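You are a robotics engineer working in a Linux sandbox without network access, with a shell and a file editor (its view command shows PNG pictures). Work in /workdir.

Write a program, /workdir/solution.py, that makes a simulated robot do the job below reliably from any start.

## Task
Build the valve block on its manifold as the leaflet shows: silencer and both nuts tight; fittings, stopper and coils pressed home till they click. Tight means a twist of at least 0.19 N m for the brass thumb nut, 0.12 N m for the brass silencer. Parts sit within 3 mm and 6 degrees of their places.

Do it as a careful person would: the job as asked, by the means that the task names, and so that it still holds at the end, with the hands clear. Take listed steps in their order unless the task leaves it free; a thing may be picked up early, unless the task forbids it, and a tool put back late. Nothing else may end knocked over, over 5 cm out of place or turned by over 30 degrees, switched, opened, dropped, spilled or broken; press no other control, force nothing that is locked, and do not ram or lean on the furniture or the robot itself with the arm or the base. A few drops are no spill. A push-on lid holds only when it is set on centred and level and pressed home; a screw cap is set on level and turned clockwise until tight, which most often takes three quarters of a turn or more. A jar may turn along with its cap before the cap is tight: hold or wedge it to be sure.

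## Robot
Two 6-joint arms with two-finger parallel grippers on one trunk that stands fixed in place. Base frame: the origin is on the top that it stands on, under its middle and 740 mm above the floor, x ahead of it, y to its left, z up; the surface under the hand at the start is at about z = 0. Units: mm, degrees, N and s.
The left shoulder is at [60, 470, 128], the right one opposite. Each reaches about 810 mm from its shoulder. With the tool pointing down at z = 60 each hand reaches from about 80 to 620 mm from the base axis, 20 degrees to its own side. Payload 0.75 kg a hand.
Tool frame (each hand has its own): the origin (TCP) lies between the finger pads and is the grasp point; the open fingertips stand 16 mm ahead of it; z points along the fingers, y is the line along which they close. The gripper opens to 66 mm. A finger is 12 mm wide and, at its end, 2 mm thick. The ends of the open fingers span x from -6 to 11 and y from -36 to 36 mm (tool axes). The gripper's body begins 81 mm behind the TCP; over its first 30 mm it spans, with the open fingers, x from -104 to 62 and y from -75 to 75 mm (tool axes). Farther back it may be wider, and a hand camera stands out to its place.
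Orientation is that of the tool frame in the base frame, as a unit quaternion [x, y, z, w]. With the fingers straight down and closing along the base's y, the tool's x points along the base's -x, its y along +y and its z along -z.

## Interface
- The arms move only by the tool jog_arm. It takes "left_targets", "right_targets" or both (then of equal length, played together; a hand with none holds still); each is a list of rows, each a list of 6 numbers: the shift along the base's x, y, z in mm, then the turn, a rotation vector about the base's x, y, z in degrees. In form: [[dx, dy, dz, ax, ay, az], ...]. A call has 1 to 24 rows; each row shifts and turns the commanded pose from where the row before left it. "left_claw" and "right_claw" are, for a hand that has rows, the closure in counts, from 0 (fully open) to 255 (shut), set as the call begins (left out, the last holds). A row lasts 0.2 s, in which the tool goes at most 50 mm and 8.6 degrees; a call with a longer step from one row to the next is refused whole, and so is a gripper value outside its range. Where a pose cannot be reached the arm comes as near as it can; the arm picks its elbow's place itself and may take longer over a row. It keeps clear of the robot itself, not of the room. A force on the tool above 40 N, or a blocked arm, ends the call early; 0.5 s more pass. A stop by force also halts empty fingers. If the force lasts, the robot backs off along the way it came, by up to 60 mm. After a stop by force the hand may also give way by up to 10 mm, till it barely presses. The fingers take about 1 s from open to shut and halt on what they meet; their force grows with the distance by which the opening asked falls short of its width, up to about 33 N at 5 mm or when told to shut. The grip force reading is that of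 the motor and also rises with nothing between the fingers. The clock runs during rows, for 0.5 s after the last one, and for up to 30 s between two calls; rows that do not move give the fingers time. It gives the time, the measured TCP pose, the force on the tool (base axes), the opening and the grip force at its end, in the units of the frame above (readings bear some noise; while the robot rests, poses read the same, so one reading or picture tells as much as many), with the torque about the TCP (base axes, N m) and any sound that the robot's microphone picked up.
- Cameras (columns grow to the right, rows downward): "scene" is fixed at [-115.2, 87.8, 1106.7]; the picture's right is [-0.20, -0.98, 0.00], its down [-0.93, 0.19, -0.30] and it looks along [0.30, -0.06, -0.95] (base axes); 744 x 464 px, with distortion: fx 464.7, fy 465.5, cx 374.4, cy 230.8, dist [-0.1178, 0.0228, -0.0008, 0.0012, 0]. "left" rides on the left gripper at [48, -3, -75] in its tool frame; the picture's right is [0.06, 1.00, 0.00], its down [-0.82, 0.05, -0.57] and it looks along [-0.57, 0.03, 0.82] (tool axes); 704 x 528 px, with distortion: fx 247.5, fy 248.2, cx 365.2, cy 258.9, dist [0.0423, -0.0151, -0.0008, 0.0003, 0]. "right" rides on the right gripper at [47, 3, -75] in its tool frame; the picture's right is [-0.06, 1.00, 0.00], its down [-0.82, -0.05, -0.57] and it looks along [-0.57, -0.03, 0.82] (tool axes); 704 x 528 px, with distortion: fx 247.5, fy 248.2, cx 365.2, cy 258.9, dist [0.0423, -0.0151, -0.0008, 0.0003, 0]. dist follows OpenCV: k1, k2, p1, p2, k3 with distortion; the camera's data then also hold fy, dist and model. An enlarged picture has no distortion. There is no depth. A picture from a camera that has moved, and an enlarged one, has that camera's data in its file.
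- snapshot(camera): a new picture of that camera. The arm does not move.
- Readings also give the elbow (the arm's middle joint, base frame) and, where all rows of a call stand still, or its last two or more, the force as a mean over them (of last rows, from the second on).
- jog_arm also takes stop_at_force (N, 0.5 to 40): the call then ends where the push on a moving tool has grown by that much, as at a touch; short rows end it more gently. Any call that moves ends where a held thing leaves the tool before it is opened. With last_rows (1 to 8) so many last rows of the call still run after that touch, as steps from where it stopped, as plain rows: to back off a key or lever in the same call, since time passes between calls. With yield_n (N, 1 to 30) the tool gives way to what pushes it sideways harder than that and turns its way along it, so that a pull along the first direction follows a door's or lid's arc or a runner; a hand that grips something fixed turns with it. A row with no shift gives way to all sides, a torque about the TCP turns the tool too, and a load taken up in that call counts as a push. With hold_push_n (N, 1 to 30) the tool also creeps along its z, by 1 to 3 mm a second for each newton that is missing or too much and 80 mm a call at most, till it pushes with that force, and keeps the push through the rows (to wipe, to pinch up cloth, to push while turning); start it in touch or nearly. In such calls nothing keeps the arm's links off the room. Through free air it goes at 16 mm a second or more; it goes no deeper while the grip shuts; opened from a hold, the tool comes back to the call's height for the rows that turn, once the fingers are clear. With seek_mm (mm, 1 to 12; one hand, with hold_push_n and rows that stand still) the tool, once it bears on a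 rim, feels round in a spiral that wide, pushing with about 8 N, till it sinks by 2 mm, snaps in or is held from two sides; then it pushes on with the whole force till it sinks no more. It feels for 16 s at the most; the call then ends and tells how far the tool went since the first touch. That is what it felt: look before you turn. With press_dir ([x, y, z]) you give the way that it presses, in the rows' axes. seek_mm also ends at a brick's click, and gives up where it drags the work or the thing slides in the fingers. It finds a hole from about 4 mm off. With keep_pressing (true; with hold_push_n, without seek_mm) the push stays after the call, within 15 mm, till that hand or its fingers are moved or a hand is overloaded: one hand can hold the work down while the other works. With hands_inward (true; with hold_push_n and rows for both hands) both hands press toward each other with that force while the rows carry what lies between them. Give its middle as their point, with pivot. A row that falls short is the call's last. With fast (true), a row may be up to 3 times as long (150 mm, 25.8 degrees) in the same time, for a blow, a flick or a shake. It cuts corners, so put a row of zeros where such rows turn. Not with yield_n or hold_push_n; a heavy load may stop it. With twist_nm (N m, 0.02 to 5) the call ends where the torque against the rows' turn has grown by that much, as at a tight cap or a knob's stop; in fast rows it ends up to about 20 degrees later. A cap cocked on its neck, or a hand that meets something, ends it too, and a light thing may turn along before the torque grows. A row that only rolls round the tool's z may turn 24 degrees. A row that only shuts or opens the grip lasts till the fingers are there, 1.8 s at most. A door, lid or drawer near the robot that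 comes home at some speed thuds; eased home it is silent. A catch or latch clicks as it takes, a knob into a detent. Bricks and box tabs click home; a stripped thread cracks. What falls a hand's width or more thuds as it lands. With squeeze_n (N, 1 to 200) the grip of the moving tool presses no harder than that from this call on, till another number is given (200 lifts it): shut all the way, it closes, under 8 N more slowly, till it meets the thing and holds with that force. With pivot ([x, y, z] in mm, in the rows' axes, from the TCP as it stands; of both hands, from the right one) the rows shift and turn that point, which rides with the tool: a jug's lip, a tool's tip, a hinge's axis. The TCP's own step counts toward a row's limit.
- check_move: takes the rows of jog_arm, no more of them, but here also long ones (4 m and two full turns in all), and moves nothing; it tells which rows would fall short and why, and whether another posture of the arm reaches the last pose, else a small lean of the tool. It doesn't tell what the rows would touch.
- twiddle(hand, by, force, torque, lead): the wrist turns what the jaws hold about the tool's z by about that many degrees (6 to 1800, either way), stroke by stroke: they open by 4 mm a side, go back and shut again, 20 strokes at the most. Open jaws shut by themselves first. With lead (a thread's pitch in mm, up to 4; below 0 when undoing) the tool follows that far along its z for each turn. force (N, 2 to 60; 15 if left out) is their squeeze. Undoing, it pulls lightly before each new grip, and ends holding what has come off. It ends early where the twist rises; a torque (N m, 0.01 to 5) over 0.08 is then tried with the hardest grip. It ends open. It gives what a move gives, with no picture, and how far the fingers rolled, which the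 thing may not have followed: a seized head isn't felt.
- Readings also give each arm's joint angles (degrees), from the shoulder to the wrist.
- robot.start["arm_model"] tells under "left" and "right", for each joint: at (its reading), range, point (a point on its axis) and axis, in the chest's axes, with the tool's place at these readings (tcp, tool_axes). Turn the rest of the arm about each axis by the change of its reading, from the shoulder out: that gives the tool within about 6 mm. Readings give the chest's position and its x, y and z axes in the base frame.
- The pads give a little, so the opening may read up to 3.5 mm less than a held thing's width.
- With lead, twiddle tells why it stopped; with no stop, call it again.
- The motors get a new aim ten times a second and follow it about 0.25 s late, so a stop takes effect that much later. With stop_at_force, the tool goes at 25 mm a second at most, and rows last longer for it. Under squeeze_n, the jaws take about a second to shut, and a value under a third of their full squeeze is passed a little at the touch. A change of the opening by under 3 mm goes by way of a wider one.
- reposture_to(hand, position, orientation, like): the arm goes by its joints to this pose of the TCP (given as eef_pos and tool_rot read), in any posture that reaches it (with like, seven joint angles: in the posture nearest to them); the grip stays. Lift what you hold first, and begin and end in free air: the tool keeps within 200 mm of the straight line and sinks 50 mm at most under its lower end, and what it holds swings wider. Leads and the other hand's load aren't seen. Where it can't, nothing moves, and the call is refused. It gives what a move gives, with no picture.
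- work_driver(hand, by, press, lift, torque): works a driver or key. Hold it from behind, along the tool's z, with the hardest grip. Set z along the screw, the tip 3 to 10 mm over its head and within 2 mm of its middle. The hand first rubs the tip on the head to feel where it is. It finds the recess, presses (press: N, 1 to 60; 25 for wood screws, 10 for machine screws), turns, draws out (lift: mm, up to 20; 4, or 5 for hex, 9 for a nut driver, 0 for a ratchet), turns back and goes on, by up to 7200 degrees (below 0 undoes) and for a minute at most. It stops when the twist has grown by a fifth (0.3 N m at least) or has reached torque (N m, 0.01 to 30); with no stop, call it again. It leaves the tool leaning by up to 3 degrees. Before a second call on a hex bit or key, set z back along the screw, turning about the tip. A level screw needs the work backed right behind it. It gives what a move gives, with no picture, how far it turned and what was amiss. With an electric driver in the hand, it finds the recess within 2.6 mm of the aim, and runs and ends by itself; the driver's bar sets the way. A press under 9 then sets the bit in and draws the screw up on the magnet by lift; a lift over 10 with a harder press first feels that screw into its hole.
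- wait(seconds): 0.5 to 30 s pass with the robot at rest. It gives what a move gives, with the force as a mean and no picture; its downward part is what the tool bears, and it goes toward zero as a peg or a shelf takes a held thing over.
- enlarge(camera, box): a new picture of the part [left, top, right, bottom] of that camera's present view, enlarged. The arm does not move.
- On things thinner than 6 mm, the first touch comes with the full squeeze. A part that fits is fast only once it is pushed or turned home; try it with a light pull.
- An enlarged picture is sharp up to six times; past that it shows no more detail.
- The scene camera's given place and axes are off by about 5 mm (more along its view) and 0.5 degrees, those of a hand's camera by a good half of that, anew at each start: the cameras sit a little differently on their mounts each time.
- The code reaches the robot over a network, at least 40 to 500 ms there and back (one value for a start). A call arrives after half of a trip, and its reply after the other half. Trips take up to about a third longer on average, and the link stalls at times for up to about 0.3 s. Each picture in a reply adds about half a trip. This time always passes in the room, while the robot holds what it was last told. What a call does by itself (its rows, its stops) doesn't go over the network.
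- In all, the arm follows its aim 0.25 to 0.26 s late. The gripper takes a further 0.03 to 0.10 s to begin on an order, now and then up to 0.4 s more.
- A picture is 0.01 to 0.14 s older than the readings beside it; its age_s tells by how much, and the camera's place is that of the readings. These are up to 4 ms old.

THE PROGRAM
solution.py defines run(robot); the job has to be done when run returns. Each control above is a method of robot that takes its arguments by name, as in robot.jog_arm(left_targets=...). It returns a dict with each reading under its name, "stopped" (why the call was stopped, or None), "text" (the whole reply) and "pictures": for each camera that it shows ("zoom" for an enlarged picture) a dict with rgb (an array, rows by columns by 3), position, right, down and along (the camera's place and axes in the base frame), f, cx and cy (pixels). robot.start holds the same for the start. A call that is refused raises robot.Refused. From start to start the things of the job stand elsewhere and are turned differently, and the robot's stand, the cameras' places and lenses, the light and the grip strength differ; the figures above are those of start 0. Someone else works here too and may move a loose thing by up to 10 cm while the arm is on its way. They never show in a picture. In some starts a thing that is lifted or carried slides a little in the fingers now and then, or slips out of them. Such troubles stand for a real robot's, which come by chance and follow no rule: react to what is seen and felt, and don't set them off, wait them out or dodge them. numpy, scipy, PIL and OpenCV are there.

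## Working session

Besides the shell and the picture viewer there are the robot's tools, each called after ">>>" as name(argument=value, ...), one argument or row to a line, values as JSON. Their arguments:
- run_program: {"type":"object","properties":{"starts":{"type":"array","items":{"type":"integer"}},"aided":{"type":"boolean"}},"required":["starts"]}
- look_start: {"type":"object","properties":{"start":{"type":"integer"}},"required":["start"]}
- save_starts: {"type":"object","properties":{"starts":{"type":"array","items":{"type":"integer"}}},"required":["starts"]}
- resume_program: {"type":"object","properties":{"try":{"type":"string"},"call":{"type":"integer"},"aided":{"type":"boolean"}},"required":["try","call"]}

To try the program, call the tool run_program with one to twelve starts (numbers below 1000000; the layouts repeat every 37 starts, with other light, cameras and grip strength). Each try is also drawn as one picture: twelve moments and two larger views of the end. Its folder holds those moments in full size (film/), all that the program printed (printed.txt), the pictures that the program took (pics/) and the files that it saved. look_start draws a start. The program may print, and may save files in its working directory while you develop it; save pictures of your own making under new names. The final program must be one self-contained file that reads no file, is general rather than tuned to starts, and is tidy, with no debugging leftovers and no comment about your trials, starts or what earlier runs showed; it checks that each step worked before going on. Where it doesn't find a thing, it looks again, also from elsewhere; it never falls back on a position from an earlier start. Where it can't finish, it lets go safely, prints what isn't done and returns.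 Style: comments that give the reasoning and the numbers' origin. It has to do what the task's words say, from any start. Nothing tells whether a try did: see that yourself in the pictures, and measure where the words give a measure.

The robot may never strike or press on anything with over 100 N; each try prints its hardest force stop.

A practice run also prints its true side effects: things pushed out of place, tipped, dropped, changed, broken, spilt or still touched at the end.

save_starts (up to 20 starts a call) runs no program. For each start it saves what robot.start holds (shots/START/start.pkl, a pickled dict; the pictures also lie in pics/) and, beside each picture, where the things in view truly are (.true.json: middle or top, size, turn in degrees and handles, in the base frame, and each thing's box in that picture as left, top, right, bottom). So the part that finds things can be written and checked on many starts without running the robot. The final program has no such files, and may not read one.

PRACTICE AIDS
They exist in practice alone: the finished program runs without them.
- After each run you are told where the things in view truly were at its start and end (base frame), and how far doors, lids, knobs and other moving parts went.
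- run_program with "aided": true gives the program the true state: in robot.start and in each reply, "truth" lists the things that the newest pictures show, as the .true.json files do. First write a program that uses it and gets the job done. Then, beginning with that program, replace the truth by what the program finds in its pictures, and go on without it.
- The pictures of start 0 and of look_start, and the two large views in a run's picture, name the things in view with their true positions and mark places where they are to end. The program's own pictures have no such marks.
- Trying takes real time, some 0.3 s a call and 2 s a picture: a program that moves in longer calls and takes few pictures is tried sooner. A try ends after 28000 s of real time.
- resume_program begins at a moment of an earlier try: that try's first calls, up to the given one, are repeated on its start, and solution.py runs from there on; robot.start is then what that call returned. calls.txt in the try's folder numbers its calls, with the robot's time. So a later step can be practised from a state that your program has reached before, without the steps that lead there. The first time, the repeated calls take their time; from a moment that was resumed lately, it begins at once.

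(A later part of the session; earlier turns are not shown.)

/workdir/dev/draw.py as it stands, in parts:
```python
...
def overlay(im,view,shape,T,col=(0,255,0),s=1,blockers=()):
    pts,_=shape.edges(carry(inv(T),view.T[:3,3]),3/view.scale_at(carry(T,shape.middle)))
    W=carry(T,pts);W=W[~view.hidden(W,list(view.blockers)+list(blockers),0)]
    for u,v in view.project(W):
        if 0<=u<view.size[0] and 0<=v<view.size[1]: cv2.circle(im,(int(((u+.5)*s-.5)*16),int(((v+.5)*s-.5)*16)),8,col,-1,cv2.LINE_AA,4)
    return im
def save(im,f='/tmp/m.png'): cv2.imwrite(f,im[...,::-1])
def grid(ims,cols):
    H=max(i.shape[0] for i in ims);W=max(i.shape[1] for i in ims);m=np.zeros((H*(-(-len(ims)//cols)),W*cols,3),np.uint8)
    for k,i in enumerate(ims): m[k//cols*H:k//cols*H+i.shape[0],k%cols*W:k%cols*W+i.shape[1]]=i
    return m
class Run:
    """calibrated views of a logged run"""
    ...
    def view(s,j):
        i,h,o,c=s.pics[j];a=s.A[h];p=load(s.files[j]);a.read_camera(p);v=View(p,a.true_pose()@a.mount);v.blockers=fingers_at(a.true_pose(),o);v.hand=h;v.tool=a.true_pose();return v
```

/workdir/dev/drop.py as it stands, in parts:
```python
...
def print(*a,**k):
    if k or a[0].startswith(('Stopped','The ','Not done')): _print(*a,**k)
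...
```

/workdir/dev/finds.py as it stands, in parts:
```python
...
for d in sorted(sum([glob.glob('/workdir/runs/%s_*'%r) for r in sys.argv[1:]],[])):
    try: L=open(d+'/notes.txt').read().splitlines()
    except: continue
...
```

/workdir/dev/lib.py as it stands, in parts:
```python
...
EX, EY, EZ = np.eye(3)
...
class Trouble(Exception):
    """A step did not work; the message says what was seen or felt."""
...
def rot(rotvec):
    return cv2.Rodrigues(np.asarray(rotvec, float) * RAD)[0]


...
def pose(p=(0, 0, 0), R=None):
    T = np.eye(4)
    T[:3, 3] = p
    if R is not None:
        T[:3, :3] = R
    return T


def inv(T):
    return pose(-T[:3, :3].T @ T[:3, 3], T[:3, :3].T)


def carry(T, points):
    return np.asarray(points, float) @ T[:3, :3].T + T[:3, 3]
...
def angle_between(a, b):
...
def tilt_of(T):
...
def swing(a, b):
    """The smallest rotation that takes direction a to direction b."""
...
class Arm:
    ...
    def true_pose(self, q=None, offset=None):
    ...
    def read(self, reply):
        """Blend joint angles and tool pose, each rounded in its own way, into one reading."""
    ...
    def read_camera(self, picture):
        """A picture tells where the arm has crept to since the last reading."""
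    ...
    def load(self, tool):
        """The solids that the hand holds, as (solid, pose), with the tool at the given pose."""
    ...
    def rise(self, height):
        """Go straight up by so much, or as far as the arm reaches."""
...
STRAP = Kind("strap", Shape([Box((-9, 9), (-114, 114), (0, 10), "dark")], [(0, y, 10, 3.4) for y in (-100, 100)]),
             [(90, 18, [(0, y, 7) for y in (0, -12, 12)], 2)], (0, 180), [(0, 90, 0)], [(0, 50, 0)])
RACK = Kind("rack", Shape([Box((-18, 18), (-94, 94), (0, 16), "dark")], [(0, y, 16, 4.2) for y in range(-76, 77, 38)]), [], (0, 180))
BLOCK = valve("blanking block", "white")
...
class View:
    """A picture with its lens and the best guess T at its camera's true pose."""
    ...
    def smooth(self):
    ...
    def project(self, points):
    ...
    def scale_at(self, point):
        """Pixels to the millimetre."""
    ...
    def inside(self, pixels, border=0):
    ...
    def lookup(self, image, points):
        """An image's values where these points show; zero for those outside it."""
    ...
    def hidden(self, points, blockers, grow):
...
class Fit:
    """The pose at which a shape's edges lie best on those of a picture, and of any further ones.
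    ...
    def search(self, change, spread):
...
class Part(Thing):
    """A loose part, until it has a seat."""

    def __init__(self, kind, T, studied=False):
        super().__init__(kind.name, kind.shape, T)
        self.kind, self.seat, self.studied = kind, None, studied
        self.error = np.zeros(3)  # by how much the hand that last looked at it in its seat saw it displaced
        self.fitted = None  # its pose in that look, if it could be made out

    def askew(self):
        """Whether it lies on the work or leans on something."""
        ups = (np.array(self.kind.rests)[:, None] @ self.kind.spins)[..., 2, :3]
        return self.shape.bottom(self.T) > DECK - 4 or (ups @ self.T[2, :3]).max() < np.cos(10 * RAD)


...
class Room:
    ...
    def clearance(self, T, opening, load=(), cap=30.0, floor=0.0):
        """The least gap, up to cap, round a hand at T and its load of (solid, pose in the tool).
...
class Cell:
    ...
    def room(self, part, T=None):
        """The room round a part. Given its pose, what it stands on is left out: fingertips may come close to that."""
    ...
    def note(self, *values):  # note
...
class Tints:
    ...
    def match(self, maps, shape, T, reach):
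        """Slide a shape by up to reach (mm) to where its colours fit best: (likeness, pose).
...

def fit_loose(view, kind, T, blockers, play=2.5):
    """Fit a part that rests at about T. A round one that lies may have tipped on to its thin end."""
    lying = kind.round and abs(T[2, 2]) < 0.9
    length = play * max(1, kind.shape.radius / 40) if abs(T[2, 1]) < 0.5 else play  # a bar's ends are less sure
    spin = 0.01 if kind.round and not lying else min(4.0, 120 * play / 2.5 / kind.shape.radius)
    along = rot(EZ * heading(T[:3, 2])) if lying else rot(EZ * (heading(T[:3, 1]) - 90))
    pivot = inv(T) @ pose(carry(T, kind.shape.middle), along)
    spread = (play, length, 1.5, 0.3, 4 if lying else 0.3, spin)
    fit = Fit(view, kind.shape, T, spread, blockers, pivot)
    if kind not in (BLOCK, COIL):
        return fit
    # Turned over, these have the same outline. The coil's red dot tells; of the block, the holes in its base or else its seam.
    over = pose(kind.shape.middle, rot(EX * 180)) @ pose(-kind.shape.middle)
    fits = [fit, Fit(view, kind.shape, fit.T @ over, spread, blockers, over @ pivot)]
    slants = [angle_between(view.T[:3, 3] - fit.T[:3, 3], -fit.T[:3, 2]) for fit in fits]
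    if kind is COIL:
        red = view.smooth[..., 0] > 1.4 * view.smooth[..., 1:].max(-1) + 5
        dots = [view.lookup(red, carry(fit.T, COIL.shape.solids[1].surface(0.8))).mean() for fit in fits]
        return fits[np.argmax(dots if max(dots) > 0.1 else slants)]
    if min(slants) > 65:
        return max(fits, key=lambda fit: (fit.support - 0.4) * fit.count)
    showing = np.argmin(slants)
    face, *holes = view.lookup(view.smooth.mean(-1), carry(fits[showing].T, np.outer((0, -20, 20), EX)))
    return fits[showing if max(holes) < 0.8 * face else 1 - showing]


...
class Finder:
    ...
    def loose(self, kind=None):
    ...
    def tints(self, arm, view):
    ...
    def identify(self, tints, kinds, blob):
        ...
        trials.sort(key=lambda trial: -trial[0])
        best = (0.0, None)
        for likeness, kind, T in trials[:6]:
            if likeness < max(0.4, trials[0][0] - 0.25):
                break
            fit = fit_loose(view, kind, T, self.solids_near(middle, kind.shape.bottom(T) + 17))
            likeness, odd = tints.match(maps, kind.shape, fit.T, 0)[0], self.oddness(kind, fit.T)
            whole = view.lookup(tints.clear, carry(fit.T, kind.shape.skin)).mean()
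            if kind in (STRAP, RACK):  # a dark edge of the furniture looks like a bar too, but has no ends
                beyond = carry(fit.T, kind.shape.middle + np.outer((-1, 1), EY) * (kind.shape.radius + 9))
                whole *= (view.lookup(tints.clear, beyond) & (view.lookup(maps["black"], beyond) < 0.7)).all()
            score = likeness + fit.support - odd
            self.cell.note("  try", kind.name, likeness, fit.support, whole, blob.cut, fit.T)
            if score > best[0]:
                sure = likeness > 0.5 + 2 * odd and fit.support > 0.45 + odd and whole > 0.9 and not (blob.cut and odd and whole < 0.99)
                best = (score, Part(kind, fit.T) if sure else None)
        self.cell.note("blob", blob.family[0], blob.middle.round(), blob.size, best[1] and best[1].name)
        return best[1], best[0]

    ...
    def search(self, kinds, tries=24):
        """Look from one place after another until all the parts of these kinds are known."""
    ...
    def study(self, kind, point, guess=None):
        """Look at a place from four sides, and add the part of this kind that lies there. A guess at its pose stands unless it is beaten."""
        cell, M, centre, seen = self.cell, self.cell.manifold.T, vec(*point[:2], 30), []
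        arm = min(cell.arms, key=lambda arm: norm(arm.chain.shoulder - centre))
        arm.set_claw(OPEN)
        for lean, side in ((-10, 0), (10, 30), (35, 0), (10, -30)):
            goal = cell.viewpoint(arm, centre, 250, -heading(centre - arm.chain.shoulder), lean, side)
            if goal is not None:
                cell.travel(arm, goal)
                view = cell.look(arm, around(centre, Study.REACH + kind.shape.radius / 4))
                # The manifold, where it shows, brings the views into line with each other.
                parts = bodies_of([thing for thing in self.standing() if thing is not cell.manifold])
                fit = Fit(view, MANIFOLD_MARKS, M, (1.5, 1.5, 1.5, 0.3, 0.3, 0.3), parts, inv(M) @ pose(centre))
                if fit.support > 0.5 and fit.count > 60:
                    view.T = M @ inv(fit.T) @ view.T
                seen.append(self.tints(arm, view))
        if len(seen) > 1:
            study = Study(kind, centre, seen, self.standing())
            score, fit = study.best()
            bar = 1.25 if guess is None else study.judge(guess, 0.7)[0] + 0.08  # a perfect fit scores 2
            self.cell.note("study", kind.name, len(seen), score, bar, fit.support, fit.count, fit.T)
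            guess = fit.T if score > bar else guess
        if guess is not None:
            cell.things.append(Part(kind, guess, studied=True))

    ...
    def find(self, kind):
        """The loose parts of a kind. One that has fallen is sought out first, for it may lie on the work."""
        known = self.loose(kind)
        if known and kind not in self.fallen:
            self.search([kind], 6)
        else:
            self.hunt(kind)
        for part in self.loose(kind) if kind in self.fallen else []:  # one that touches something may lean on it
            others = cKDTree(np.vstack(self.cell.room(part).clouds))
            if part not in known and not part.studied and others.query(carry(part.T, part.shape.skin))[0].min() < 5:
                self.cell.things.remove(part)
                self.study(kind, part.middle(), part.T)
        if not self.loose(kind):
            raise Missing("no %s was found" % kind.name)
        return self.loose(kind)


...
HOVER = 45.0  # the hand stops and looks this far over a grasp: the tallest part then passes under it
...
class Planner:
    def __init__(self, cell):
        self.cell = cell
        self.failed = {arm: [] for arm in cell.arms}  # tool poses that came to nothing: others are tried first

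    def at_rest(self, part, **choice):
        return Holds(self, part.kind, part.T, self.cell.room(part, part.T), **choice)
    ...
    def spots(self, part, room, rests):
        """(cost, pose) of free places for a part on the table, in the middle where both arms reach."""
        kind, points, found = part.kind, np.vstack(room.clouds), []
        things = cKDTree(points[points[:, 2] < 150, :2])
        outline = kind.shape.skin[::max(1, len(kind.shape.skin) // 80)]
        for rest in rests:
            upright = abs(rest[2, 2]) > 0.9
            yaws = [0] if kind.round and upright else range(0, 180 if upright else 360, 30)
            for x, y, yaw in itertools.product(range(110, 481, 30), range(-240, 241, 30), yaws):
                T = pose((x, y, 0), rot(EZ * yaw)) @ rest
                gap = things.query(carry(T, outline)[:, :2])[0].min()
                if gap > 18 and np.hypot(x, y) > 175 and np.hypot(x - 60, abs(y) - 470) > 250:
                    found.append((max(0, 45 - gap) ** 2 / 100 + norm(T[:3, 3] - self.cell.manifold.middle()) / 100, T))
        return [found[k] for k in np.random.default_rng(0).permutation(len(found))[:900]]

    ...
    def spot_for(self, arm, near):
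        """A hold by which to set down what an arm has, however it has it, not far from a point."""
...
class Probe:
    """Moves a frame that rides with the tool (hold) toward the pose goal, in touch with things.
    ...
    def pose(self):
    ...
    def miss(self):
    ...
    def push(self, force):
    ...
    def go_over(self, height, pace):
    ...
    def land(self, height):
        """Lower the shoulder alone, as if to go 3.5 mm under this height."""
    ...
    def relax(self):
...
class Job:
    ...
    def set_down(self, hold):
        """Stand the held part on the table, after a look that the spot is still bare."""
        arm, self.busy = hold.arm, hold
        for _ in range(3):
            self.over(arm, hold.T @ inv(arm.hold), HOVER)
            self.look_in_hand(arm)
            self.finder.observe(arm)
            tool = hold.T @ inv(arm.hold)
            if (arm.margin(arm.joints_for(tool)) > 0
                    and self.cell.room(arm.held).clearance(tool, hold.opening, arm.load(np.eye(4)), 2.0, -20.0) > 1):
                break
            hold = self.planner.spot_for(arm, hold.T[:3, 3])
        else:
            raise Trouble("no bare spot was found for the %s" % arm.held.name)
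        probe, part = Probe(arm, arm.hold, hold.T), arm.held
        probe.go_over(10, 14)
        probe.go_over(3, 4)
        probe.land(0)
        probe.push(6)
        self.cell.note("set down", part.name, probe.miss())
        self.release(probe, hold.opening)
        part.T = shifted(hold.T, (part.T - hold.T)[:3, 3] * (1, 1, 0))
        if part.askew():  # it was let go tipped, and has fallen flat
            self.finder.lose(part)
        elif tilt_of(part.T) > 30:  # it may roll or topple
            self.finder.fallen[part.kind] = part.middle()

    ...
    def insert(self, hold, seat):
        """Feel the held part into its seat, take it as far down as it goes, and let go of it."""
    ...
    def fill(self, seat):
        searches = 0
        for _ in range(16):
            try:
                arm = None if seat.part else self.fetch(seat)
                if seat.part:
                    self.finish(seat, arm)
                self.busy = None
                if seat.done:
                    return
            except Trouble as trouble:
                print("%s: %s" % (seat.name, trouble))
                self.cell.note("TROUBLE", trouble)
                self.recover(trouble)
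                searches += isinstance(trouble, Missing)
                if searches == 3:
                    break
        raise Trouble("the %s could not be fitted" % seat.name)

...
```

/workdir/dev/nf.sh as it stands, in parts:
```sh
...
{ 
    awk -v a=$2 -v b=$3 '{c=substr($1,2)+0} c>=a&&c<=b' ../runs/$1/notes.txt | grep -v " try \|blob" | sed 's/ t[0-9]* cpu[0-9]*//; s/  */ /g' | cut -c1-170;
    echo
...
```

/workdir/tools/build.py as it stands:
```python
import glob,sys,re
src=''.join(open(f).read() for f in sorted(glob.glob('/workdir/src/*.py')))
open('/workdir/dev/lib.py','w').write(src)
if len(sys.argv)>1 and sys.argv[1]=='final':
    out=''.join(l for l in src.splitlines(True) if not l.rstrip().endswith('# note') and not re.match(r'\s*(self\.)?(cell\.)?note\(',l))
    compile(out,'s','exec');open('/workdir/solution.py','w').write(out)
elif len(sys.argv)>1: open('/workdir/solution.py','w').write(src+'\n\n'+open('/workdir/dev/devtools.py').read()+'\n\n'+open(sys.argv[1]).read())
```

```bash
cd /workdir/dev; cat draw.py; sed -n 1,263p ../src/d_vision.py
```

```text
from lib import *
import json,pickle,glob
np.set_printoptions(suppress=True,linewidth=200,precision=2)
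def load(f):
    p=json.load(open(f[:-4]+'.json')); p['rgb']=cv2.imread(f)[...,::-1].copy(); return p
def overlay(im,view,shape,T,col=(0,255,0),s=1,blockers=()):
    pts,_=shape.edges(carry(inv(T),view.T[:3,3]),3/view.scale_at(carry(T,shape.middle)))
    W=carry(T,pts);W=W[~view.hidden(W,list(view.blockers)+list(blockers),0)]
    for u,v in view.project(W):
        if 0<=u<view.size[0] and 0<=v<view.size[1]: cv2.circle(im,(int(((u+.5)*s-.5)*16),int(((v+.5)*s-.5)*16)),8,col,-1,cv2.LINE_AA,4)
    return im
def save(im,f='/tmp/m.png'): cv2.imwrite(f,im[...,::-1])
def grid(ims,cols):
    H=max(i.shape[0] for i in ims);W=max(i.shape[1] for i in ims);m=np.zeros((H*(-(-len(ims)//cols)),W*cols,3),np.uint8)
    for k,i in enumerate(ims): m[k//cols*H:k//cols*H+i.shape[0],k%cols*W:k%cols*W+i.shape[1]]=i
    return m
class Run:
    """calibrated views of a logged run"""
    def __init__(s,d):
        s.d=d='/workdir/runs/'+d+'/';s.log=pickle.load(open(d+'log.pkl','rb'));s.start=s.log[0][2]
        for h in ('left','right'): s.start['pictures'][h]['rgb']=np.zeros((528,704,3),np.uint8)
        s.cal=pickle.load(open(d+'cal.pkl','rb'));s.M=s.cal['M'];s.A={h:Arm(s,h) for h in ('left','right')}
        for h,a in s.A.items(): a.offset,a.mount=s.cal['arms'][h]
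        s.pics=[];last=s.start
        for i,(n,k,r) in enumerate(s.log):
            if 'left_opening' in r: last=r
            if n in('snapshot','enlarge') and k['camera']!='scene': s.pics.append((i,k['camera'],last[k['camera']+'_opening'],list(r['pictures'])[0]))
        fs=sorted((f for f in glob.glob(d+'pics/*.png') if '/000_' not in f and 'scene' not in f),key=lambda f:int(f.split('/')[-1].split('_')[0]))
        s.files=fs
    def view(s,j):
        i,h,o,c=s.pics[j];a=s.A[h];p=load(s.files[j]);a.read_camera(p);v=View(p,a.true_pose()@a.mount);v.blockers=fingers_at(a.true_pose(),o);v.hand=h;v.tool=a.true_pose();return v


# ----------------------------------------------------------------------------------------------
# Pictures, and fitting a known shape to the edges in one
# ----------------------------------------------------------------------------------------------

class View:
    """A picture with its lens and the best guess T at its camera's true pose."""

    def __init__(self, picture, T=None):
        self.rgb = picture["rgb"]
        self.size = np.array(self.rgb.shape[1::-1])
        self.focal = vec(picture["f"], picture.get("fy", picture["f"]))
        self.centre = vec(picture["cx"], picture["cy"])
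        self.dist = np.array(picture.get("dist", np.zeros(5)), float)
        self.T = camera_pose(picture) if T is None else T
        self.blockers = []  # (solid, pose) of what rides in front of the camera

    def smooth(self):
        return cv2.GaussianBlur(self.rgb.astype(np.float32), (0, 0), 0.7)

    def light(self):
        """The picture with its gamma undone. Only in this is a blurred edge steepest where it truly lies."""
        return cv2.GaussianBlur(self.rgb.astype(np.float32) ** 2.2, (0, 0), 0.7)

    def project(self, points):
        local = carry(inv(self.T), points)
        depth = np.maximum(local[..., 2], 1.0)
        x, y = local[..., 0] / depth, local[..., 1] / depth
        k1, k2, p1, p2, k3 = self.dist
        r2 = np.minimum(x * x + y * y, 3.5)  # past the picture's corners the polynomial turns back
        gain = 1 + r2 * (k1 + r2 * (k2 + r2 * k3))
        bent = np.stack([x * gain + 2 * p1 * x * y + p2 * (r2 + 2 * x * x),
                         y * gain + p1 * (r2 + 2 * y * y) + 2 * p2 * x * y], -1)
        return bent * self.focal + self.centre

    def rays(self, pixels):
        flat = (np.asarray(pixels, float).reshape(-1, 1, 2) - self.centre) / self.focal
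        flat = cv2.undistortPointsIter(flat, np.eye(3), self.dist, None, None, (3, 20, 1e-7))[:, 0]
        return np.c_[flat, np.ones(len(flat))] @ self.T[:3, :3].T

    def on_level(self, pixels, z):
        rays = self.rays(pixels)
        return self.T[:3, 3] + rays * (z - self.T[2, 3]) / np.minimum(rays[:, 2:], -1e-3)

    def scale_at(self, point):
        """Pixels to the millimetre."""
        return self.focal[0] / max(carry(inv(self.T), point)[2], 1.0)

    def inside(self, pixels, border=0):
        return ((pixels >= border) & (pixels <= self.size - 1 - border)).all(-1)

    def lookup(self, image, points):
        """An image's values where these points show; zero for those outside it."""
        pixels = self.project(points)
        spots = np.clip(np.rint(pixels), 0, self.size - 1).astype(int)
        return image[spots[..., 1], spots[..., 0]] * self.inside(pixels)

    def hidden(self, points, blockers, grow):
        covered = np.zeros(len(points), bool)
        for solid, T in blockers:
            back = inv(T)
            covered |= solid.hides(carry(back, points), carry(back, self.T[:3, 3]), grow)
        return covered

    def cover(self, bodies, grow=0.0):
        """The pixels that these (solid, pose) pairs fill, each grown by so many millimetres."""
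        mask = np.zeros(self.size[::-1], np.uint8)
        for solid, T in bodies:
            polygon = self.silhouette(solid, T)
            if polygon is not None:
                cv2.fillPoly(mask, [np.rint(polygon * 16).astype(np.int32)], 1, cv2.LINE_8, 4)
                width = int(2 * grow * self.scale_at(carry(T, solid.middle)))
                if width:
                    cv2.polylines(mask, [np.rint(polygon).astype(np.int32)], True, 1, min(width, 60))
        return mask > 0

    def silhouette(self, solid, T):
        """A solid's outline in pixels, with its sides bent as the lens bends them."""
        local = carry(inv(self.T) @ T, solid.corners)
        ahead, behind = local[local[:, 2] > 5], local[local[:, 2] <= 5]
        if not len(ahead):
            return None
        if len(behind):
            share = (ahead[:, None, 2:] - 5) / (ahead[:, None, 2:] - behind[None, :, 2:])
            ahead = np.vstack([ahead, (ahead[:, None] + share * (behind[None] - ahead[:, None])).reshape(-1, 3)])
        hull = cv2.convexHull((ahead[:, :2] / ahead[:, 2:]).astype(np.float32))[:, 0]
        if self.dist.any():
            shares = np.linspace(0, 1, int(np.clip(8 * np.ptp(hull), 1, 24)), endpoint=False)[:, None]
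            hull = (hull[:, None] + (np.roll(hull, -1, 0) - hull)[:, None] * shares).reshape(-1, 2)
        return np.clip(self.project(carry(self.T, np.c_[hull, np.ones(len(hull))] * 100)), -30000, 30000)


def sample(image, pixels):
    pixels = pixels.astype(np.float32)
    return cv2.remap(image, pixels[..., 0], pixels[..., 1], cv2.INTER_LINEAR, borderMode=cv2.BORDER_REPLICATE)


def contrast(image, pixels, normals, offsets):
    """The change of colour per pixel along each normal, at the given even offsets."""
    step = offsets[1] - offsets[0]
    wide = np.r_[offsets[0] - step, offsets, offsets[-1] + step]
    spots = pixels[:, None] + normals[:, None] * wide[:, None]
    along = normals[:, None, ::-1] * (-1.5, 1.5)  # a mean along the edge quiets the grain
    colours = (sample(image, spots - along) + sample(image, spots) + sample(image, spots + along)) / 3
    return np.linalg.norm(colours[:, 2:] - colours[:, :-2], axis=-1) / (2 * step)


class Fit:
    """The pose at which a shape's edges lie best on those of a picture, and of any further ones.

    spread gives how far the guess may be off, along and about the axes of the frame pivot, which
    rides with the shape. A random search picks the right edges; least squares then polish.
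    T is the result, support the share of the visible edges found, and sharpness the inverse
    covariance that the picture alone gives, in the pivot's frame.
    """

    def __init__(self, view, shape, guess, spread, blockers=(), pivot=None, grow=0.7, further=()):
        self.view, self.views, self.shape, self.blockers, self.grow = view, [view, *further], shape, list(blockers), grow
        self.pivot = pose(shape.middle) if pivot is None else pivot
        self.guess, self.spread = guess, np.maximum(np.array(spread, float), 1e-4)
        self.spacing = max(5 / view.scale_at(carry(guess, shape.middle)), shape.radius / 45)
        self.T, self.support, self.count, self.sharpness = guess, 0.0, 0, np.zeros((6, 6))
        change = np.zeros(6)
        if len(self.outlines(change)[1]) < 15:
            return
        change = self.search(self.search(change, self.spread), self.spread / 4)
        for window in (3.0, 2.0, 1.5, 1.5):
            change = self.polish(change, window)
        self.change, self.T = change, self.placed(change)

    def placed(self, change):
        return altered(self.guess @ self.pivot, change) @ inv(self.pivot)

    def outlines(self, change):
        """(view, pixels, normals) of the visible edges, and how all those pixels move along their normals with the pose."""
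        T, outlines, slopes = self.placed(change), [], []
        for view in self.views:
            points, directions = self.shape.edges(carry(inv(T), view.T[:3, 3]), self.spacing)
            world = carry(T, points)
            keep = view.inside(view.project(world), 4) & ~view.hidden(world, view.blockers + self.blockers, self.grow)
            points, directions, pixels = points[keep], directions[keep], view.project(world[keep])
            normals = unit(view.project(carry(T, points + 0.05 * directions)) - pixels)[:, ::-1] * (1, -1)
            outlines += [(view, pixels, normals)] if keep.any() else []
            slopes.append([((view.project(carry(self.placed(change + 0.01 * e), points)) - pixels) * normals).sum(1) / 0.01
                           for e in np.eye(6)])
        return outlines, np.hstack(slopes).T

    def search(self, change, spread):
        outlines, slopes = self.outlines(change)
        if len(slopes) < 15:
            return change
        swings = np.linalg.norm(slopes * spread, axis=1)
        reach = int(np.clip(2.8 * swings.max(), 4, 90))
        offsets = np.arange(-reach, reach + 1.0)
        strength = np.tanh(np.vstack([contrast(view.smooth, *edges, offsets) for view, *edges in outlines]) / 9)
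        rows, random = np.arange(len(slopes)), np.random.default_rng(0)
        best, width = np.zeros((1, 6)), 1.2
        for _ in range(7):  # the fittest poses breed, in ever smaller steps
            blur = 1 + 2 * int(np.median(swings) * width / 6)
            table = cv2.blur(maximum_filter1d(strength, blur, axis=1), (max(3, blur), 1))
            trials = best[random.integers(len(best), size=700)] + random.normal(size=(700, 6)) * spread * width
            trials[:len(best)] = best
            columns = np.clip(np.rint(trials @ slopes.T).astype(int) + reach, 0, 2 * reach)
            score = table[rows, columns].mean(1) - 0.004 * (((change + trials) / self.spread) ** 2).sum(1)
            best, width = trials[np.argsort(-score)[:12]], width * 0.55
        return change + best[0]

    def polish(self, change, window):
        outlines, slopes = self.outlines(change)
        self.count = len(slopes)
        if self.count < 15:
            return change
        offsets = np.arange(-window - 1, window + 1.01, 0.5)
        strength = np.vstack([contrast(view.light, *edges, offsets) for view, *edges in outlines])
        seeming = np.vstack([contrast(view.smooth, *edges, offsets) for view, *edges in outlines])
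        strength *= seeming.max(1, keepdims=True) / (strength.max(1, keepdims=True) + 1e-6)
        rows, peak = np.arange(self.count), 2 + strength[:, 2:-2].argmax(1)
        before, top, after = (strength[rows, peak + k] for k in (-2, 0, 2))
        found = (top > 3.0) & (top >= np.maximum(before, after))
        miss = offsets[peak] + np.clip(0.5 * (before - after) / np.minimum(before - 2 * top + after, -1e-3), -0.5, 0.5)
        step, trust = np.zeros(6), found * np.tanh(top / 12)
        for _ in range(4):
            weight = trust / (1 + ((miss - slopes @ step) / (window / 3)) ** 2)
            self.sharpness = slopes.T @ (slopes * weight[:, None])  # as if each point were good to 1 px
            step = np.linalg.solve(self.sharpness + np.diag(self.spread ** -2),
                                   slopes.T @ (weight * miss) - change / self.spread ** 2)
        self.support = (found & (abs(miss - slopes @ step) < 1.0)).mean()
        return change + step


def fit_near_or_far(view, shape, guesses, near, far, **options):
    """The best fit within the spread near of a guess, unless one within the spread far is clearly better."""
    close = max((Fit(view, shape, guess, near, **options) for guess in guesses), key=lambda fit: fit.support)
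    wide = Fit(view, shape, close.guess, far, **options)
    return wide if wide.support > max(close.support + 0.12, 0.6) else close


def facing(view, T, point):
    """A frame at a point of the body at T (in the body's axes), its z along the line of sight."""
    sight = unit(point - carry(inv(T), view.T[:3, 3]))
    return pose(point, swing(-EZ, sight) @ DOWN)


class TopView:
    """A picture redrawn as a map of the level z; seen tells which cells the picture covers."""

    def __init__(self, view, z, xs, ys, cell):
        self.corner, self.cell, self.z = vec(xs[0], ys[0]), cell, z
        x, y = np.meshgrid(np.arange(*xs, cell), np.arange(*ys, cell), indexing="ij")
        points = np.stack([x, y, np.full(x.shape, z)], -1)
        self.grey = sample(view.smooth, view.project(points)).mean(-1)
        self.seen = view.lookup(~view.cover(view.blockers, 3.0), points)

    def matches(self, draw, size, yaws, scales):
        """(likeness, pose) of the best place for each turn of a pattern, the best first.

        draw(paint) lays the pattern down by calls of paint(polygon, brightness).
        """
        def relief(image, weight):
            around = cv2.GaussianBlur(image * weight, (0, 0), 8) / (cv2.GaussianBlur(weight, (0, 0), 8) + 1e-4)
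            return cv2.GaussianBlur(np.tanh((image - around) / 25) * weight, (0, 0), 1.2)

        half, found = int(size / 2 / self.cell), []
        image = np.pad(relief(self.grey, self.seen.astype(np.float32)), half)
        for yaw, scale in itertools.product(yaws, scales):
            canvas = np.zeros((2 * half + 1,) * 2, np.uint8) + 128

            def paint(polygon, brightness):
                spots = (polygon @ rot(EZ * yaw).T)[:, 1::-1] * scale / self.cell + half
                cv2.fillConvexPoly(canvas, np.rint(spots * 16).astype(np.int32), 128 + brightness, cv2.LINE_AA, 4)

            draw(paint)
            pattern = relief(canvas.astype(np.float32), np.ones(canvas.shape, np.float32))
            likeness = cv2.matchTemplate(image, pattern, cv2.TM_CCORR) / (pattern ** 2).sum()
            at = np.unravel_index(likeness.argmax(), likeness.shape)
            found.append((likeness.max(), pose((*(self.corner + vec(*at) * self.cell), self.z), rot(EZ * yaw))))
        return sorted(found, key=lambda match: -match[0])


def find_manifold(view):
    """The best fit of the manifold in a picture whose camera's pose may be degrees off."""
    def draw(paint):
        paint(MANIFOLD_FACE.solids[0].corners[[1, 3, 7, 5]], 25)
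        for x, y, _, radius in MANIFOLD_FACE.circles:
            paint(ring(radius, 0, 10, x, y), -70 if x > FRONT else -10)

    matches = TopView(view, DECK, (100, 620), (-330, 330), 2.0).matches(draw, 300, range(-32, 33, 4), (0.95, 1.0, 1.05))
    fits = [Fit(view, MANIFOLD_FACE, T, (3, 3, 14, 3.5, 3.5, 2.5), [(s, T) for s in MANIFOLD_PINS.solids],
                facing(view, T, vec(-15, 0, 0)), 2.0) for _, T in matches[:4]]
    return max(fits, key=lambda fit: fit.support * min(fit.count, 150))


def paper_ends(view, T):
    """The share of a leaflet's visible rim at which it is brighter 4 mm inside than 4 mm outside."""
    points, directions = LEAFLET.edges(vec(-500, 0, 150), 8.0)
    inward = np.cross(directions, EX)
    inward *= np.sign(((LEAFLET.middle - points) * inward).sum(1))[:, None]
    seen = view.inside(view.project(carry(T, points)), 4) & ~view.hidden(carry(T, points), view.blockers, 2.0)
    inner, outer = (view.lookup(view.smooth.mean(-1), carry(T, points + inward * way)) for way in (4, -4))
    return (inner > 1.04 * outer)[seen].sum() / max(seen.sum(), 40)
```

```bash
cd /workdir/dev; cat > seam.py <<'E'
from draw import *
import re,sys
def seam(view,T):
    z=np.arange(7.5,20.6,0.5);eye=carry(inv(T),view.T[:3,3])
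    pts=np.stack(np.meshgrid(np.linspace(-20,20,21),[10.8*np.sign(eye[1])],z,indexing='ij'),-1)[:,0]
    prof=np.median(view.lookup(view.smooth.mean(-1),carry(T,pts)),0)
    return np.ptp(prof[:11]),np.ptp(prof[-11:]),angle_between(eye-(0,0,14),EY*np.sign(eye[1]))
ims=[]
for d in sorted(glob.glob('/workdir/runs/0[23]*')):
    if not glob.glob(d+'/cal.pkl') or d.split('/')[-1]<'025': continue
    L=[m for m in (re.match(r'c(\d+) .*pinpoint blanking block (\S+) \S+ @\((\S+) (\S+) (\S+) h(\S+) t(\d+)',l) for l in open(d+'/notes.txt')) if m and 80<int(m[7])<100 and float(m[2])>.55]
    if not L: continue
    R=Run(d.split('/')[-1])
    for m in L:
        j=max(j for j,p in enumerate(R.pics) if p[0]<=int(m[1]));v=R.view(j)
        T=pose(list(map(float,m.group(3,4,5))),rot(EZ*(float(m[6])+90))@rot(EX*90))
        fit=Fit(v,BLOCK.shape,T,(1,1,1,.3,.3,1));T=fit.T
        a,b,s=seam(v,T);im=overlay(v.rgb.copy(),v,BLOCK.shape,T);im=cv2.resize(im,None,fx=.5,fy=.5,interpolation=cv2.INTER_AREA)
        cv2.putText(im,'%s c%s %.0f %.0f s%.0f'%(d.split('/')[-1].replace('start',''),m[1],a,b,s),(3,16),0,.55,(255,0,0),2);ims.append(im)
save(grid(ims,4))
E
python3 seam.py
```

```text
(no output)
```

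View /tmp/m.png

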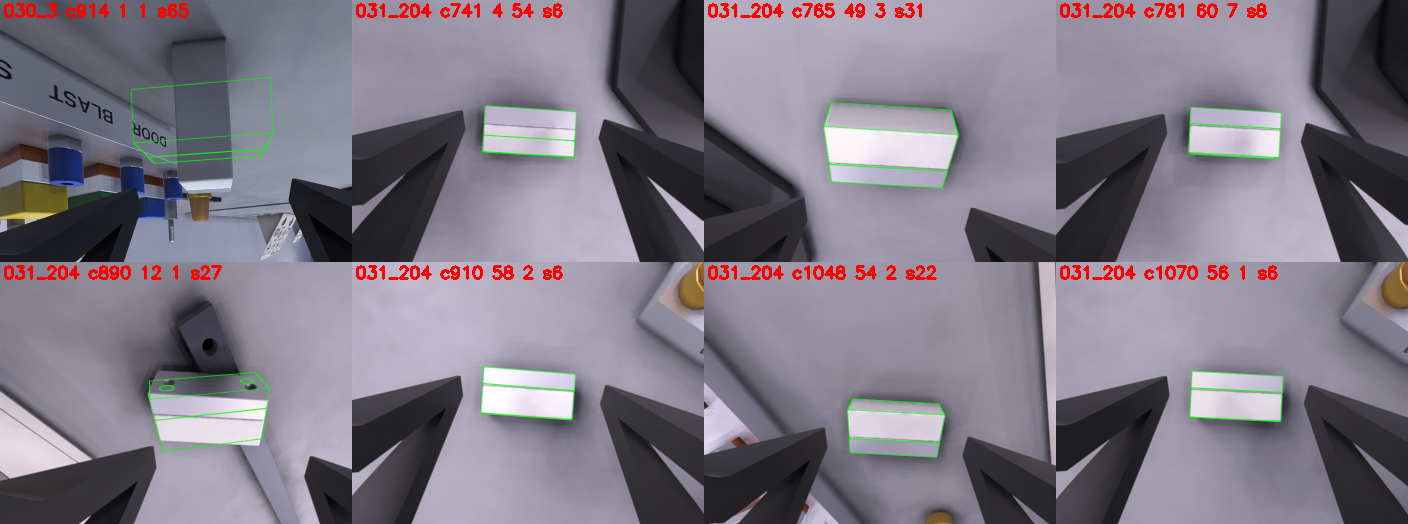

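```bash
cd /workdir/dev; grep -H "set down" ../runs/0{25,27,28,29,30,31}_*/notes.txt | sed 's#../runs/##; s#/notes.txt##; s/ t[0-9]* cpu[0-9]*//' | python3 -c "
import sys,re,numpy as np
R=[]
for l in sys.stdin:
    m=re.search(r'\[(.*)\]',l)
    if m: R.append((float(m[1].split()[2]),l.strip()))
R.sort();z=np.array([r[0] for r in R]);print(len(z),np.percentile(z,[1,10,50,90,95]))
for r in R[-12:]+R[:4]: print(r[1])
"
```

```text
231 [-2.455 -0.74   0.22   1.68   2.105]
028_start35:c461 set down blue valve [ 0.99  0.68  2.18  0.3  -0.17  0.12]
029_start4:c703 set down blanking block [ 1.63  0.61  2.24  0.29 -0.12  0.18]
029_start35:c537 set down green valve [-0.66 -0.08  2.35  0.36  0.13  0.25]
025_start6:c709 set down strap [ 3.    2.18  2.57  0.23 -0.08  0.35]
030_start10:c302 set down stopper [ 0.13 -0.58  2.59 -0.3   0.7  -0.12]
025_start19:c803 set down strap [-1.83 -0.74  2.71 -0.19  0.21  0.1 ]
025_start17:c779 set down strap [-1.73  1.24  2.96  1.12  0.85  0.04]
031_start204:c1107 set down blanking block [-3.92  1.88  3.64  0.32  1.08 -0.2 ]
031_start204:c926 set down blanking block [ 3.3   0.9   5.51 -0.19  0.59  0.58]
031_start204:c798 set down blanking block [ 2.95 -0.31  5.57 -0.69  0.25  0.69]
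031_start204:c1086 set down blanking block [ 2.36 -7.23 10.55 -1.32 -0.05  0.06]
028_start8:c734 set down yellow valve [ 1.98 -6.58 19.29 -1.58 -0.8   0.23]
031_start204:c1034 set down blanking block [-1.62  3.8  -7.64  1.17  0.49 -0.48]
028_start33:c266 set down stopper [-0.78  2.12 -2.55  1.06  0.71  0.13]
030_start3:c732 set down seal [ 0.62 -1.73 -2.5  -0.62 -0.16 -0.29]
028_start32:c118 set down silencer [ 3.04  8.31 -2.35  0.72 -0.13  0.08]
```

```bash
cd /workdir; python3 - <<'E'
import sys
sys.path.insert(0,'/workdir/tools'); from sub import sub
sub('f_find','''def fit_loose(view, kind, T, blockers, play=2.5):''','''def seam_step(view, T):
    """How much the brightness changes across the seam of a block at T, on the side that faces the camera most."""
    eye = carry(inv(T), view.T[:3, 3])
    corner = np.sign(eye) * (27.8, 10.8, 0)
    side = np.linspace(corner, corner * ((1, -1, 0) if abs(eye[0]) > abs(eye[1]) else (-1, 1, 0)), 25)[3:-3]
    greys = view.lookup(view.smooth.mean(-1), carry(T, side[:, None] + np.outer(np.linspace(7.5, 12.5, 11), EZ)))
    return np.ptp(np.median(greys, 0))


def fit_loose(view, kind, T, blockers, play=2.5):''')
sub('f_find','''    if min(slants) > 65:
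        return max(fits, key=lambda fit: (fit.support - 0.4) * fit.count)
''','''    if min(slants) > 55:
        return max(fits, key=lambda fit: seam_step(view, fit.T))
''')
sub('f_find','''            if kind in (STRAP, RACK):  # a dark edge of the furniture looks like a bar too, but has no ends
                beyond = carry(fit.T, kind.shape.middle + np.outer((-1, 1), EY) * (kind.shape.radius + 9))
                whole *= (view.lookup(tints.clear, beyond) & (view.lookup(maps["black"], beyond) < 0.7)).all()
''','''            if kind in (STRAP, RACK):  # a shadow is paler than a bar, and a dark edge of the furniture has no ends
                beyond = carry(fit.T, kind.shape.middle + np.outer((-1, 1), EY) * (kind.shape.radius + 9))
                whole *= likeness > 0.75 and (view.lookup(tints.clear, beyond) & (view.lookup(maps["black"], beyond) < 0.7)).all()
''')
sub('f_find','''Part(kind, fit.T) if sure else None''','''Part(kind, fit.T, score) if sure else None''')
sub('f_find','''cell.things.append(Part(kind, guess, studied=True))''','''cell.things.append(Part(kind, guess, np.inf))''')
sub('f_find','''        for part in self.loose(kind) if kind in self.fallen else []:  # one that touches something may lean on it
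            others = cKDTree(np.vstack(self.cell.room(part).clouds))
            if part not in known and not part.studied and others.query(carry(part.T, part.shape.skin))[0].min() < 5:
''','''        for part in self.loose(kind) if kind in self.fallen else []:  # one that fits poorly or touches something may lean on that
            touches = cKDTree(np.vstack(self.cell.room(part).clouds)).query(carry(part.T, part.shape.skin))[0].min() < 5
            if part not in known and part.proof < (np.inf if touches else 1.45):
''')
sub('e_cell','''    """A loose part, until it has a seat."""

    def __init__(self, kind, T, studied=False):
        super().__init__(kind.name, kind.shape, T)
        self.kind, self.seat, self.studied = kind, None, studied
''','''    """A loose part, until it has a seat. proof is how well it fitted in one view, up to 2; endless once it was seen from all sides."""

    def __init__(self, kind, T, proof):
        super().__init__(kind.name, kind.shape, T)
        self.kind, self.seat, self.proof = kind, None, proof
''')
sub('g_plan','''        self.failed = {arm: [] for arm in cell.arms}  # tool poses that came to nothing: others are tried first
''','''        self.failed = {arm: [] for arm in cell.arms}  # tool poses that came to nothing: others are tried first
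        self.taken = []  # the points of spots where something unseen was felt
''')
sub('g_plan','''np.vstack(room.clouds), []
        things''','''np.vstack(room.clouds + self.taken), []
        things''')
sub('i_job','''        """Stand the held part on the table, after a look that the spot is still bare."""
        arm, self.busy = hold.arm, hold
        for _ in range(3):
''','''        """Stand the held part on the table, at a spot that both looks and feels bare."""
        arm, part, self.busy = hold.arm, hold.arm.held, hold
        for left in range(4)[::-1]:
''')
sub('i_job','''                    and self.cell.room(arm.held).clearance(tool, hold.opening, arm.load(np.eye(4)), 2.0, -20.0) > 1):
                break
            hold = self.planner.spot_for(arm, hold.T[:3, 3])
        else:
            raise Trouble("no bare spot was found for the %s" % arm.held.name)
        probe, part = Probe(arm, arm.hold, hold.T), arm.held
        probe.go_over(10, 14)
        probe.go_over(3, 4)
        probe.land(0)
        probe.push(6)
        self.cell.note("set down", part.name, probe.miss())
''','''                    and self.cell.room(part).clearance(tool, hold.opening, arm.load(np.eye(4)), 2.0, -20.0) > 1):
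                probe = Probe(arm, arm.hold, hold.T)
                probe.go_over(10, 14)
                probe.go_over(3, 4)
                probe.land(0)
                probe.push(6)
                self.cell.note("set down", part.name, probe.miss())
                if probe.miss()[2] < 4 or not left:  # the table's height is known to 3 mm
                    break
                self.planner.taken.append(carry(hold.T, part.shape.skin))
                probe.relax()
                arm.rise(HOVER)
            hold = self.planner.spot_for(arm, hold.T[:3, 3])
        else:
            raise Trouble("no bare spot was found for the %s" % part.name)
''')
sub('i_job','''        for _ in range(16):''','''        for _ in range(24):''')
E
grep -n "Part(" src/*.py dev/*.py | grep -v "^dev/lib" | cut -c1-160
```

```text
src/e_cell.py:15:class Part(Thing):
src/f_find.py:435:                best = (score, Part(kind, fit.T, score) if sure else None)
src/f_find.py:518:            cell.things.append(Part(kind, guess, np.inf))
dev/off.py:16:        if n in kinds: c.things.append(Part(kinds[n],T))
dev/plans.py:11:        if name in K: c.things.append(Part(K[name],T))
dev/restore.py:11:        if n in kinds: c.things.append(Part(kinds[n],T))
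dev/st1.py:7:    kinds={k.name:k for k in F.stock};c.things=[t for t in c.things if not isinstance(t,Part)]+[Part(kinds[n],T) for n,T in d['things'] if n in kin
dev/tumble.py:14:    part=Part(kind,T);c.things.append(part);out='%s %s rest %d t%.0f (%.0f %.0f):'%(run[4:],seat.name,r,tilt_of(T),*part.middle()[:2]);t0=time.
dev/x14.py:7:        p=Part(st.kind,job.place_of(st));p.seat=st;c.things.append(p)
dev/x5.py:12:    P=[Part(NAMES[t['name']][0],pose((*t['centre'][:2],0),rot(EZ*(t['yaw']+90)))) for t in truth]+[Part(SILENCER,pose((408,-263,0)))]
dev/x6.py:14:    P=[Part(NAMES[t['name']][0],pose((*t['centre'][:2],0),rot(EZ*(t['yaw']+90)))) for t in truth]+[Part(SILENCER,pose((408,-263,0)))]
dev/x7.py:14:    P=[Part(NAMES[t['name']][0],pose((*t['centre'][:2],0),rot(EZ*(t['yaw']+90)))) for t in truth]+[Part(SILENCER,pose((408,-263,0)))]
dev/x8.py:14:    P=[Part(NAMES[t['name']][0],pose((*t['centre'][:2],0),rot(EZ*(t['yaw']+90)))) for t in truth]+[Part(SILENCER,pose((408,-263,0)))]
```

```bash
cd /workdir; sed -i 's/Part(kinds\[n\],T)/Part(kinds[n],T,2.)/' dev/off.py dev/restore.py dev/st1.py; sed -i 's/Part(kind,T)/Part(kind,T,2.)/' dev/tumble.py; sed -i 's/Part(K\[name\],T)/Part(K[name],T,2.)/' dev/plans.py; python3 tools/build.py; cd dev; cat > seam2.py <<'E'
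from draw import *
import re,sys
out=[]
for d in sorted(glob.glob('/workdir/runs/0[23]*')):
    if not glob.glob(d+'/cal.pkl') or d.split('/')[-1][:3] not in ('027','029','031'): continue
    N=open(d+'/notes.txt').read().splitlines()
    m=next((m for m in (re.match(r'c(\d+) .*pinpoint blanking block (\S+) \S+ @\((\S+) (\S+) (\S+) h(\S+) t(\d+)',l) for l in N) if m),None)
    if not m or int(m[7])>5: continue
    R=Run(d.split('/')[-1]);T=pose(list(map(float,m.group(3,4,5))),rot(EZ*float(m[6])))
    for j,p in enumerate(R.pics):
        if p[0]>min(int(m[1]),140) or p[0]<36: continue
        a=R.A[p[1]];q=json.load(open(R.files[j][:-4]+'.json'));q['rgb']=np.zeros((528,704,3),np.uint8);a.read_camera(q);v=View(q,a.true_pose()@a.mount)
        if tilt_of(pose(R=swing(EZ,v.T[:3,3]-T[:3,3])))<45 or not v.inside(v.project(carry(T,BLOCK.shape.corners)),5).all() or v.scale_at(T[:3,3])<1.4 or carry(inv(v.T),T[:3,3])[2]<50: continue
        v=R.view(j)
        if v.hidden(carry(T,BLOCK.shape.corners),v.blockers,0).any(): continue
        f=fit_loose(v,BLOCK,T,[]);over=pose(BLOCK.shape.middle,rot(EX*180))@pose(-BLOCK.shape.middle)
        print(d[-12:],p[0],'slant %.0f scale %.1f'%(angle_between(v.T[:3,3]-T[:3,3],EZ),v.scale_at(T[:3,3])),'tilt %.0f sup %.2f'%(tilt_of(f.T),f.support),'%.0f %.0f'%(seam_step(v,f.T),seam_step(v,f.T@over)))
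E
python3 seam2.py
```

```text
/027_start16 82 slant 49 scale 3.2 tilt 0 sup 0.68 44 2
/027_start16 83 slant 49 scale 3.3 tilt 0 sup 0.57 34 2
/027_start25 80 slant 45 scale 2.9 tilt 0 sup 0.74 16 4
/027_start25 81 slant 45 scale 3.1 tilt 0 sup 0.69 16 4
/027_start26 54 slant 50 scale 3.2 tilt 0 sup 0.68 35 5
/027_start26 56 slant 50 scale 3.2 tilt 0 sup 0.65 33 5
/027_start26 77 slant 48 scale 2.7 tilt 0 sup 0.69 43 1
/027_start27 45 slant 49 scale 3.1 tilt 0 sup 0.61 15 4
/027_start27 46 slant 49 scale 3.1 tilt 1 sup 0.77 12 3
/027_start28 49 slant 48 scale 3.2 tilt 1 sup 0.78 63 6
/029_start32 47 slant 49 scale 2.8 tilt 1 sup 0.82 8 5
/029_start32 48 slant 49 scale 3.1 tilt 1 sup 0.85 8 4
/029_start34 69 slant 45 scale 2.7 tilt 0 sup 0.73 43 4
/029_start34 79 slant 50 scale 2.5 tilt 0 sup 0.81 30 4
/029_start34 80 slant 50 scale 2.6 tilt 0 sup 0.81 32 4
/029_start35 70 slant 52 scale 3.6 tilt 1 sup 0.74 11 3
/029_start39 57 slant 49 scale 3.2 tilt 1 sup 0.76 29 3
/029_start42 64 slant 46 scale 3.3 tilt 1 sup 0.72 72 10
031_start200 62 slant 46 scale 3.3 tilt 0 sup 0.74 37 7
031_start208 56 slant 48 scale 3.1 tilt 0 sup 0.64 39 2
```

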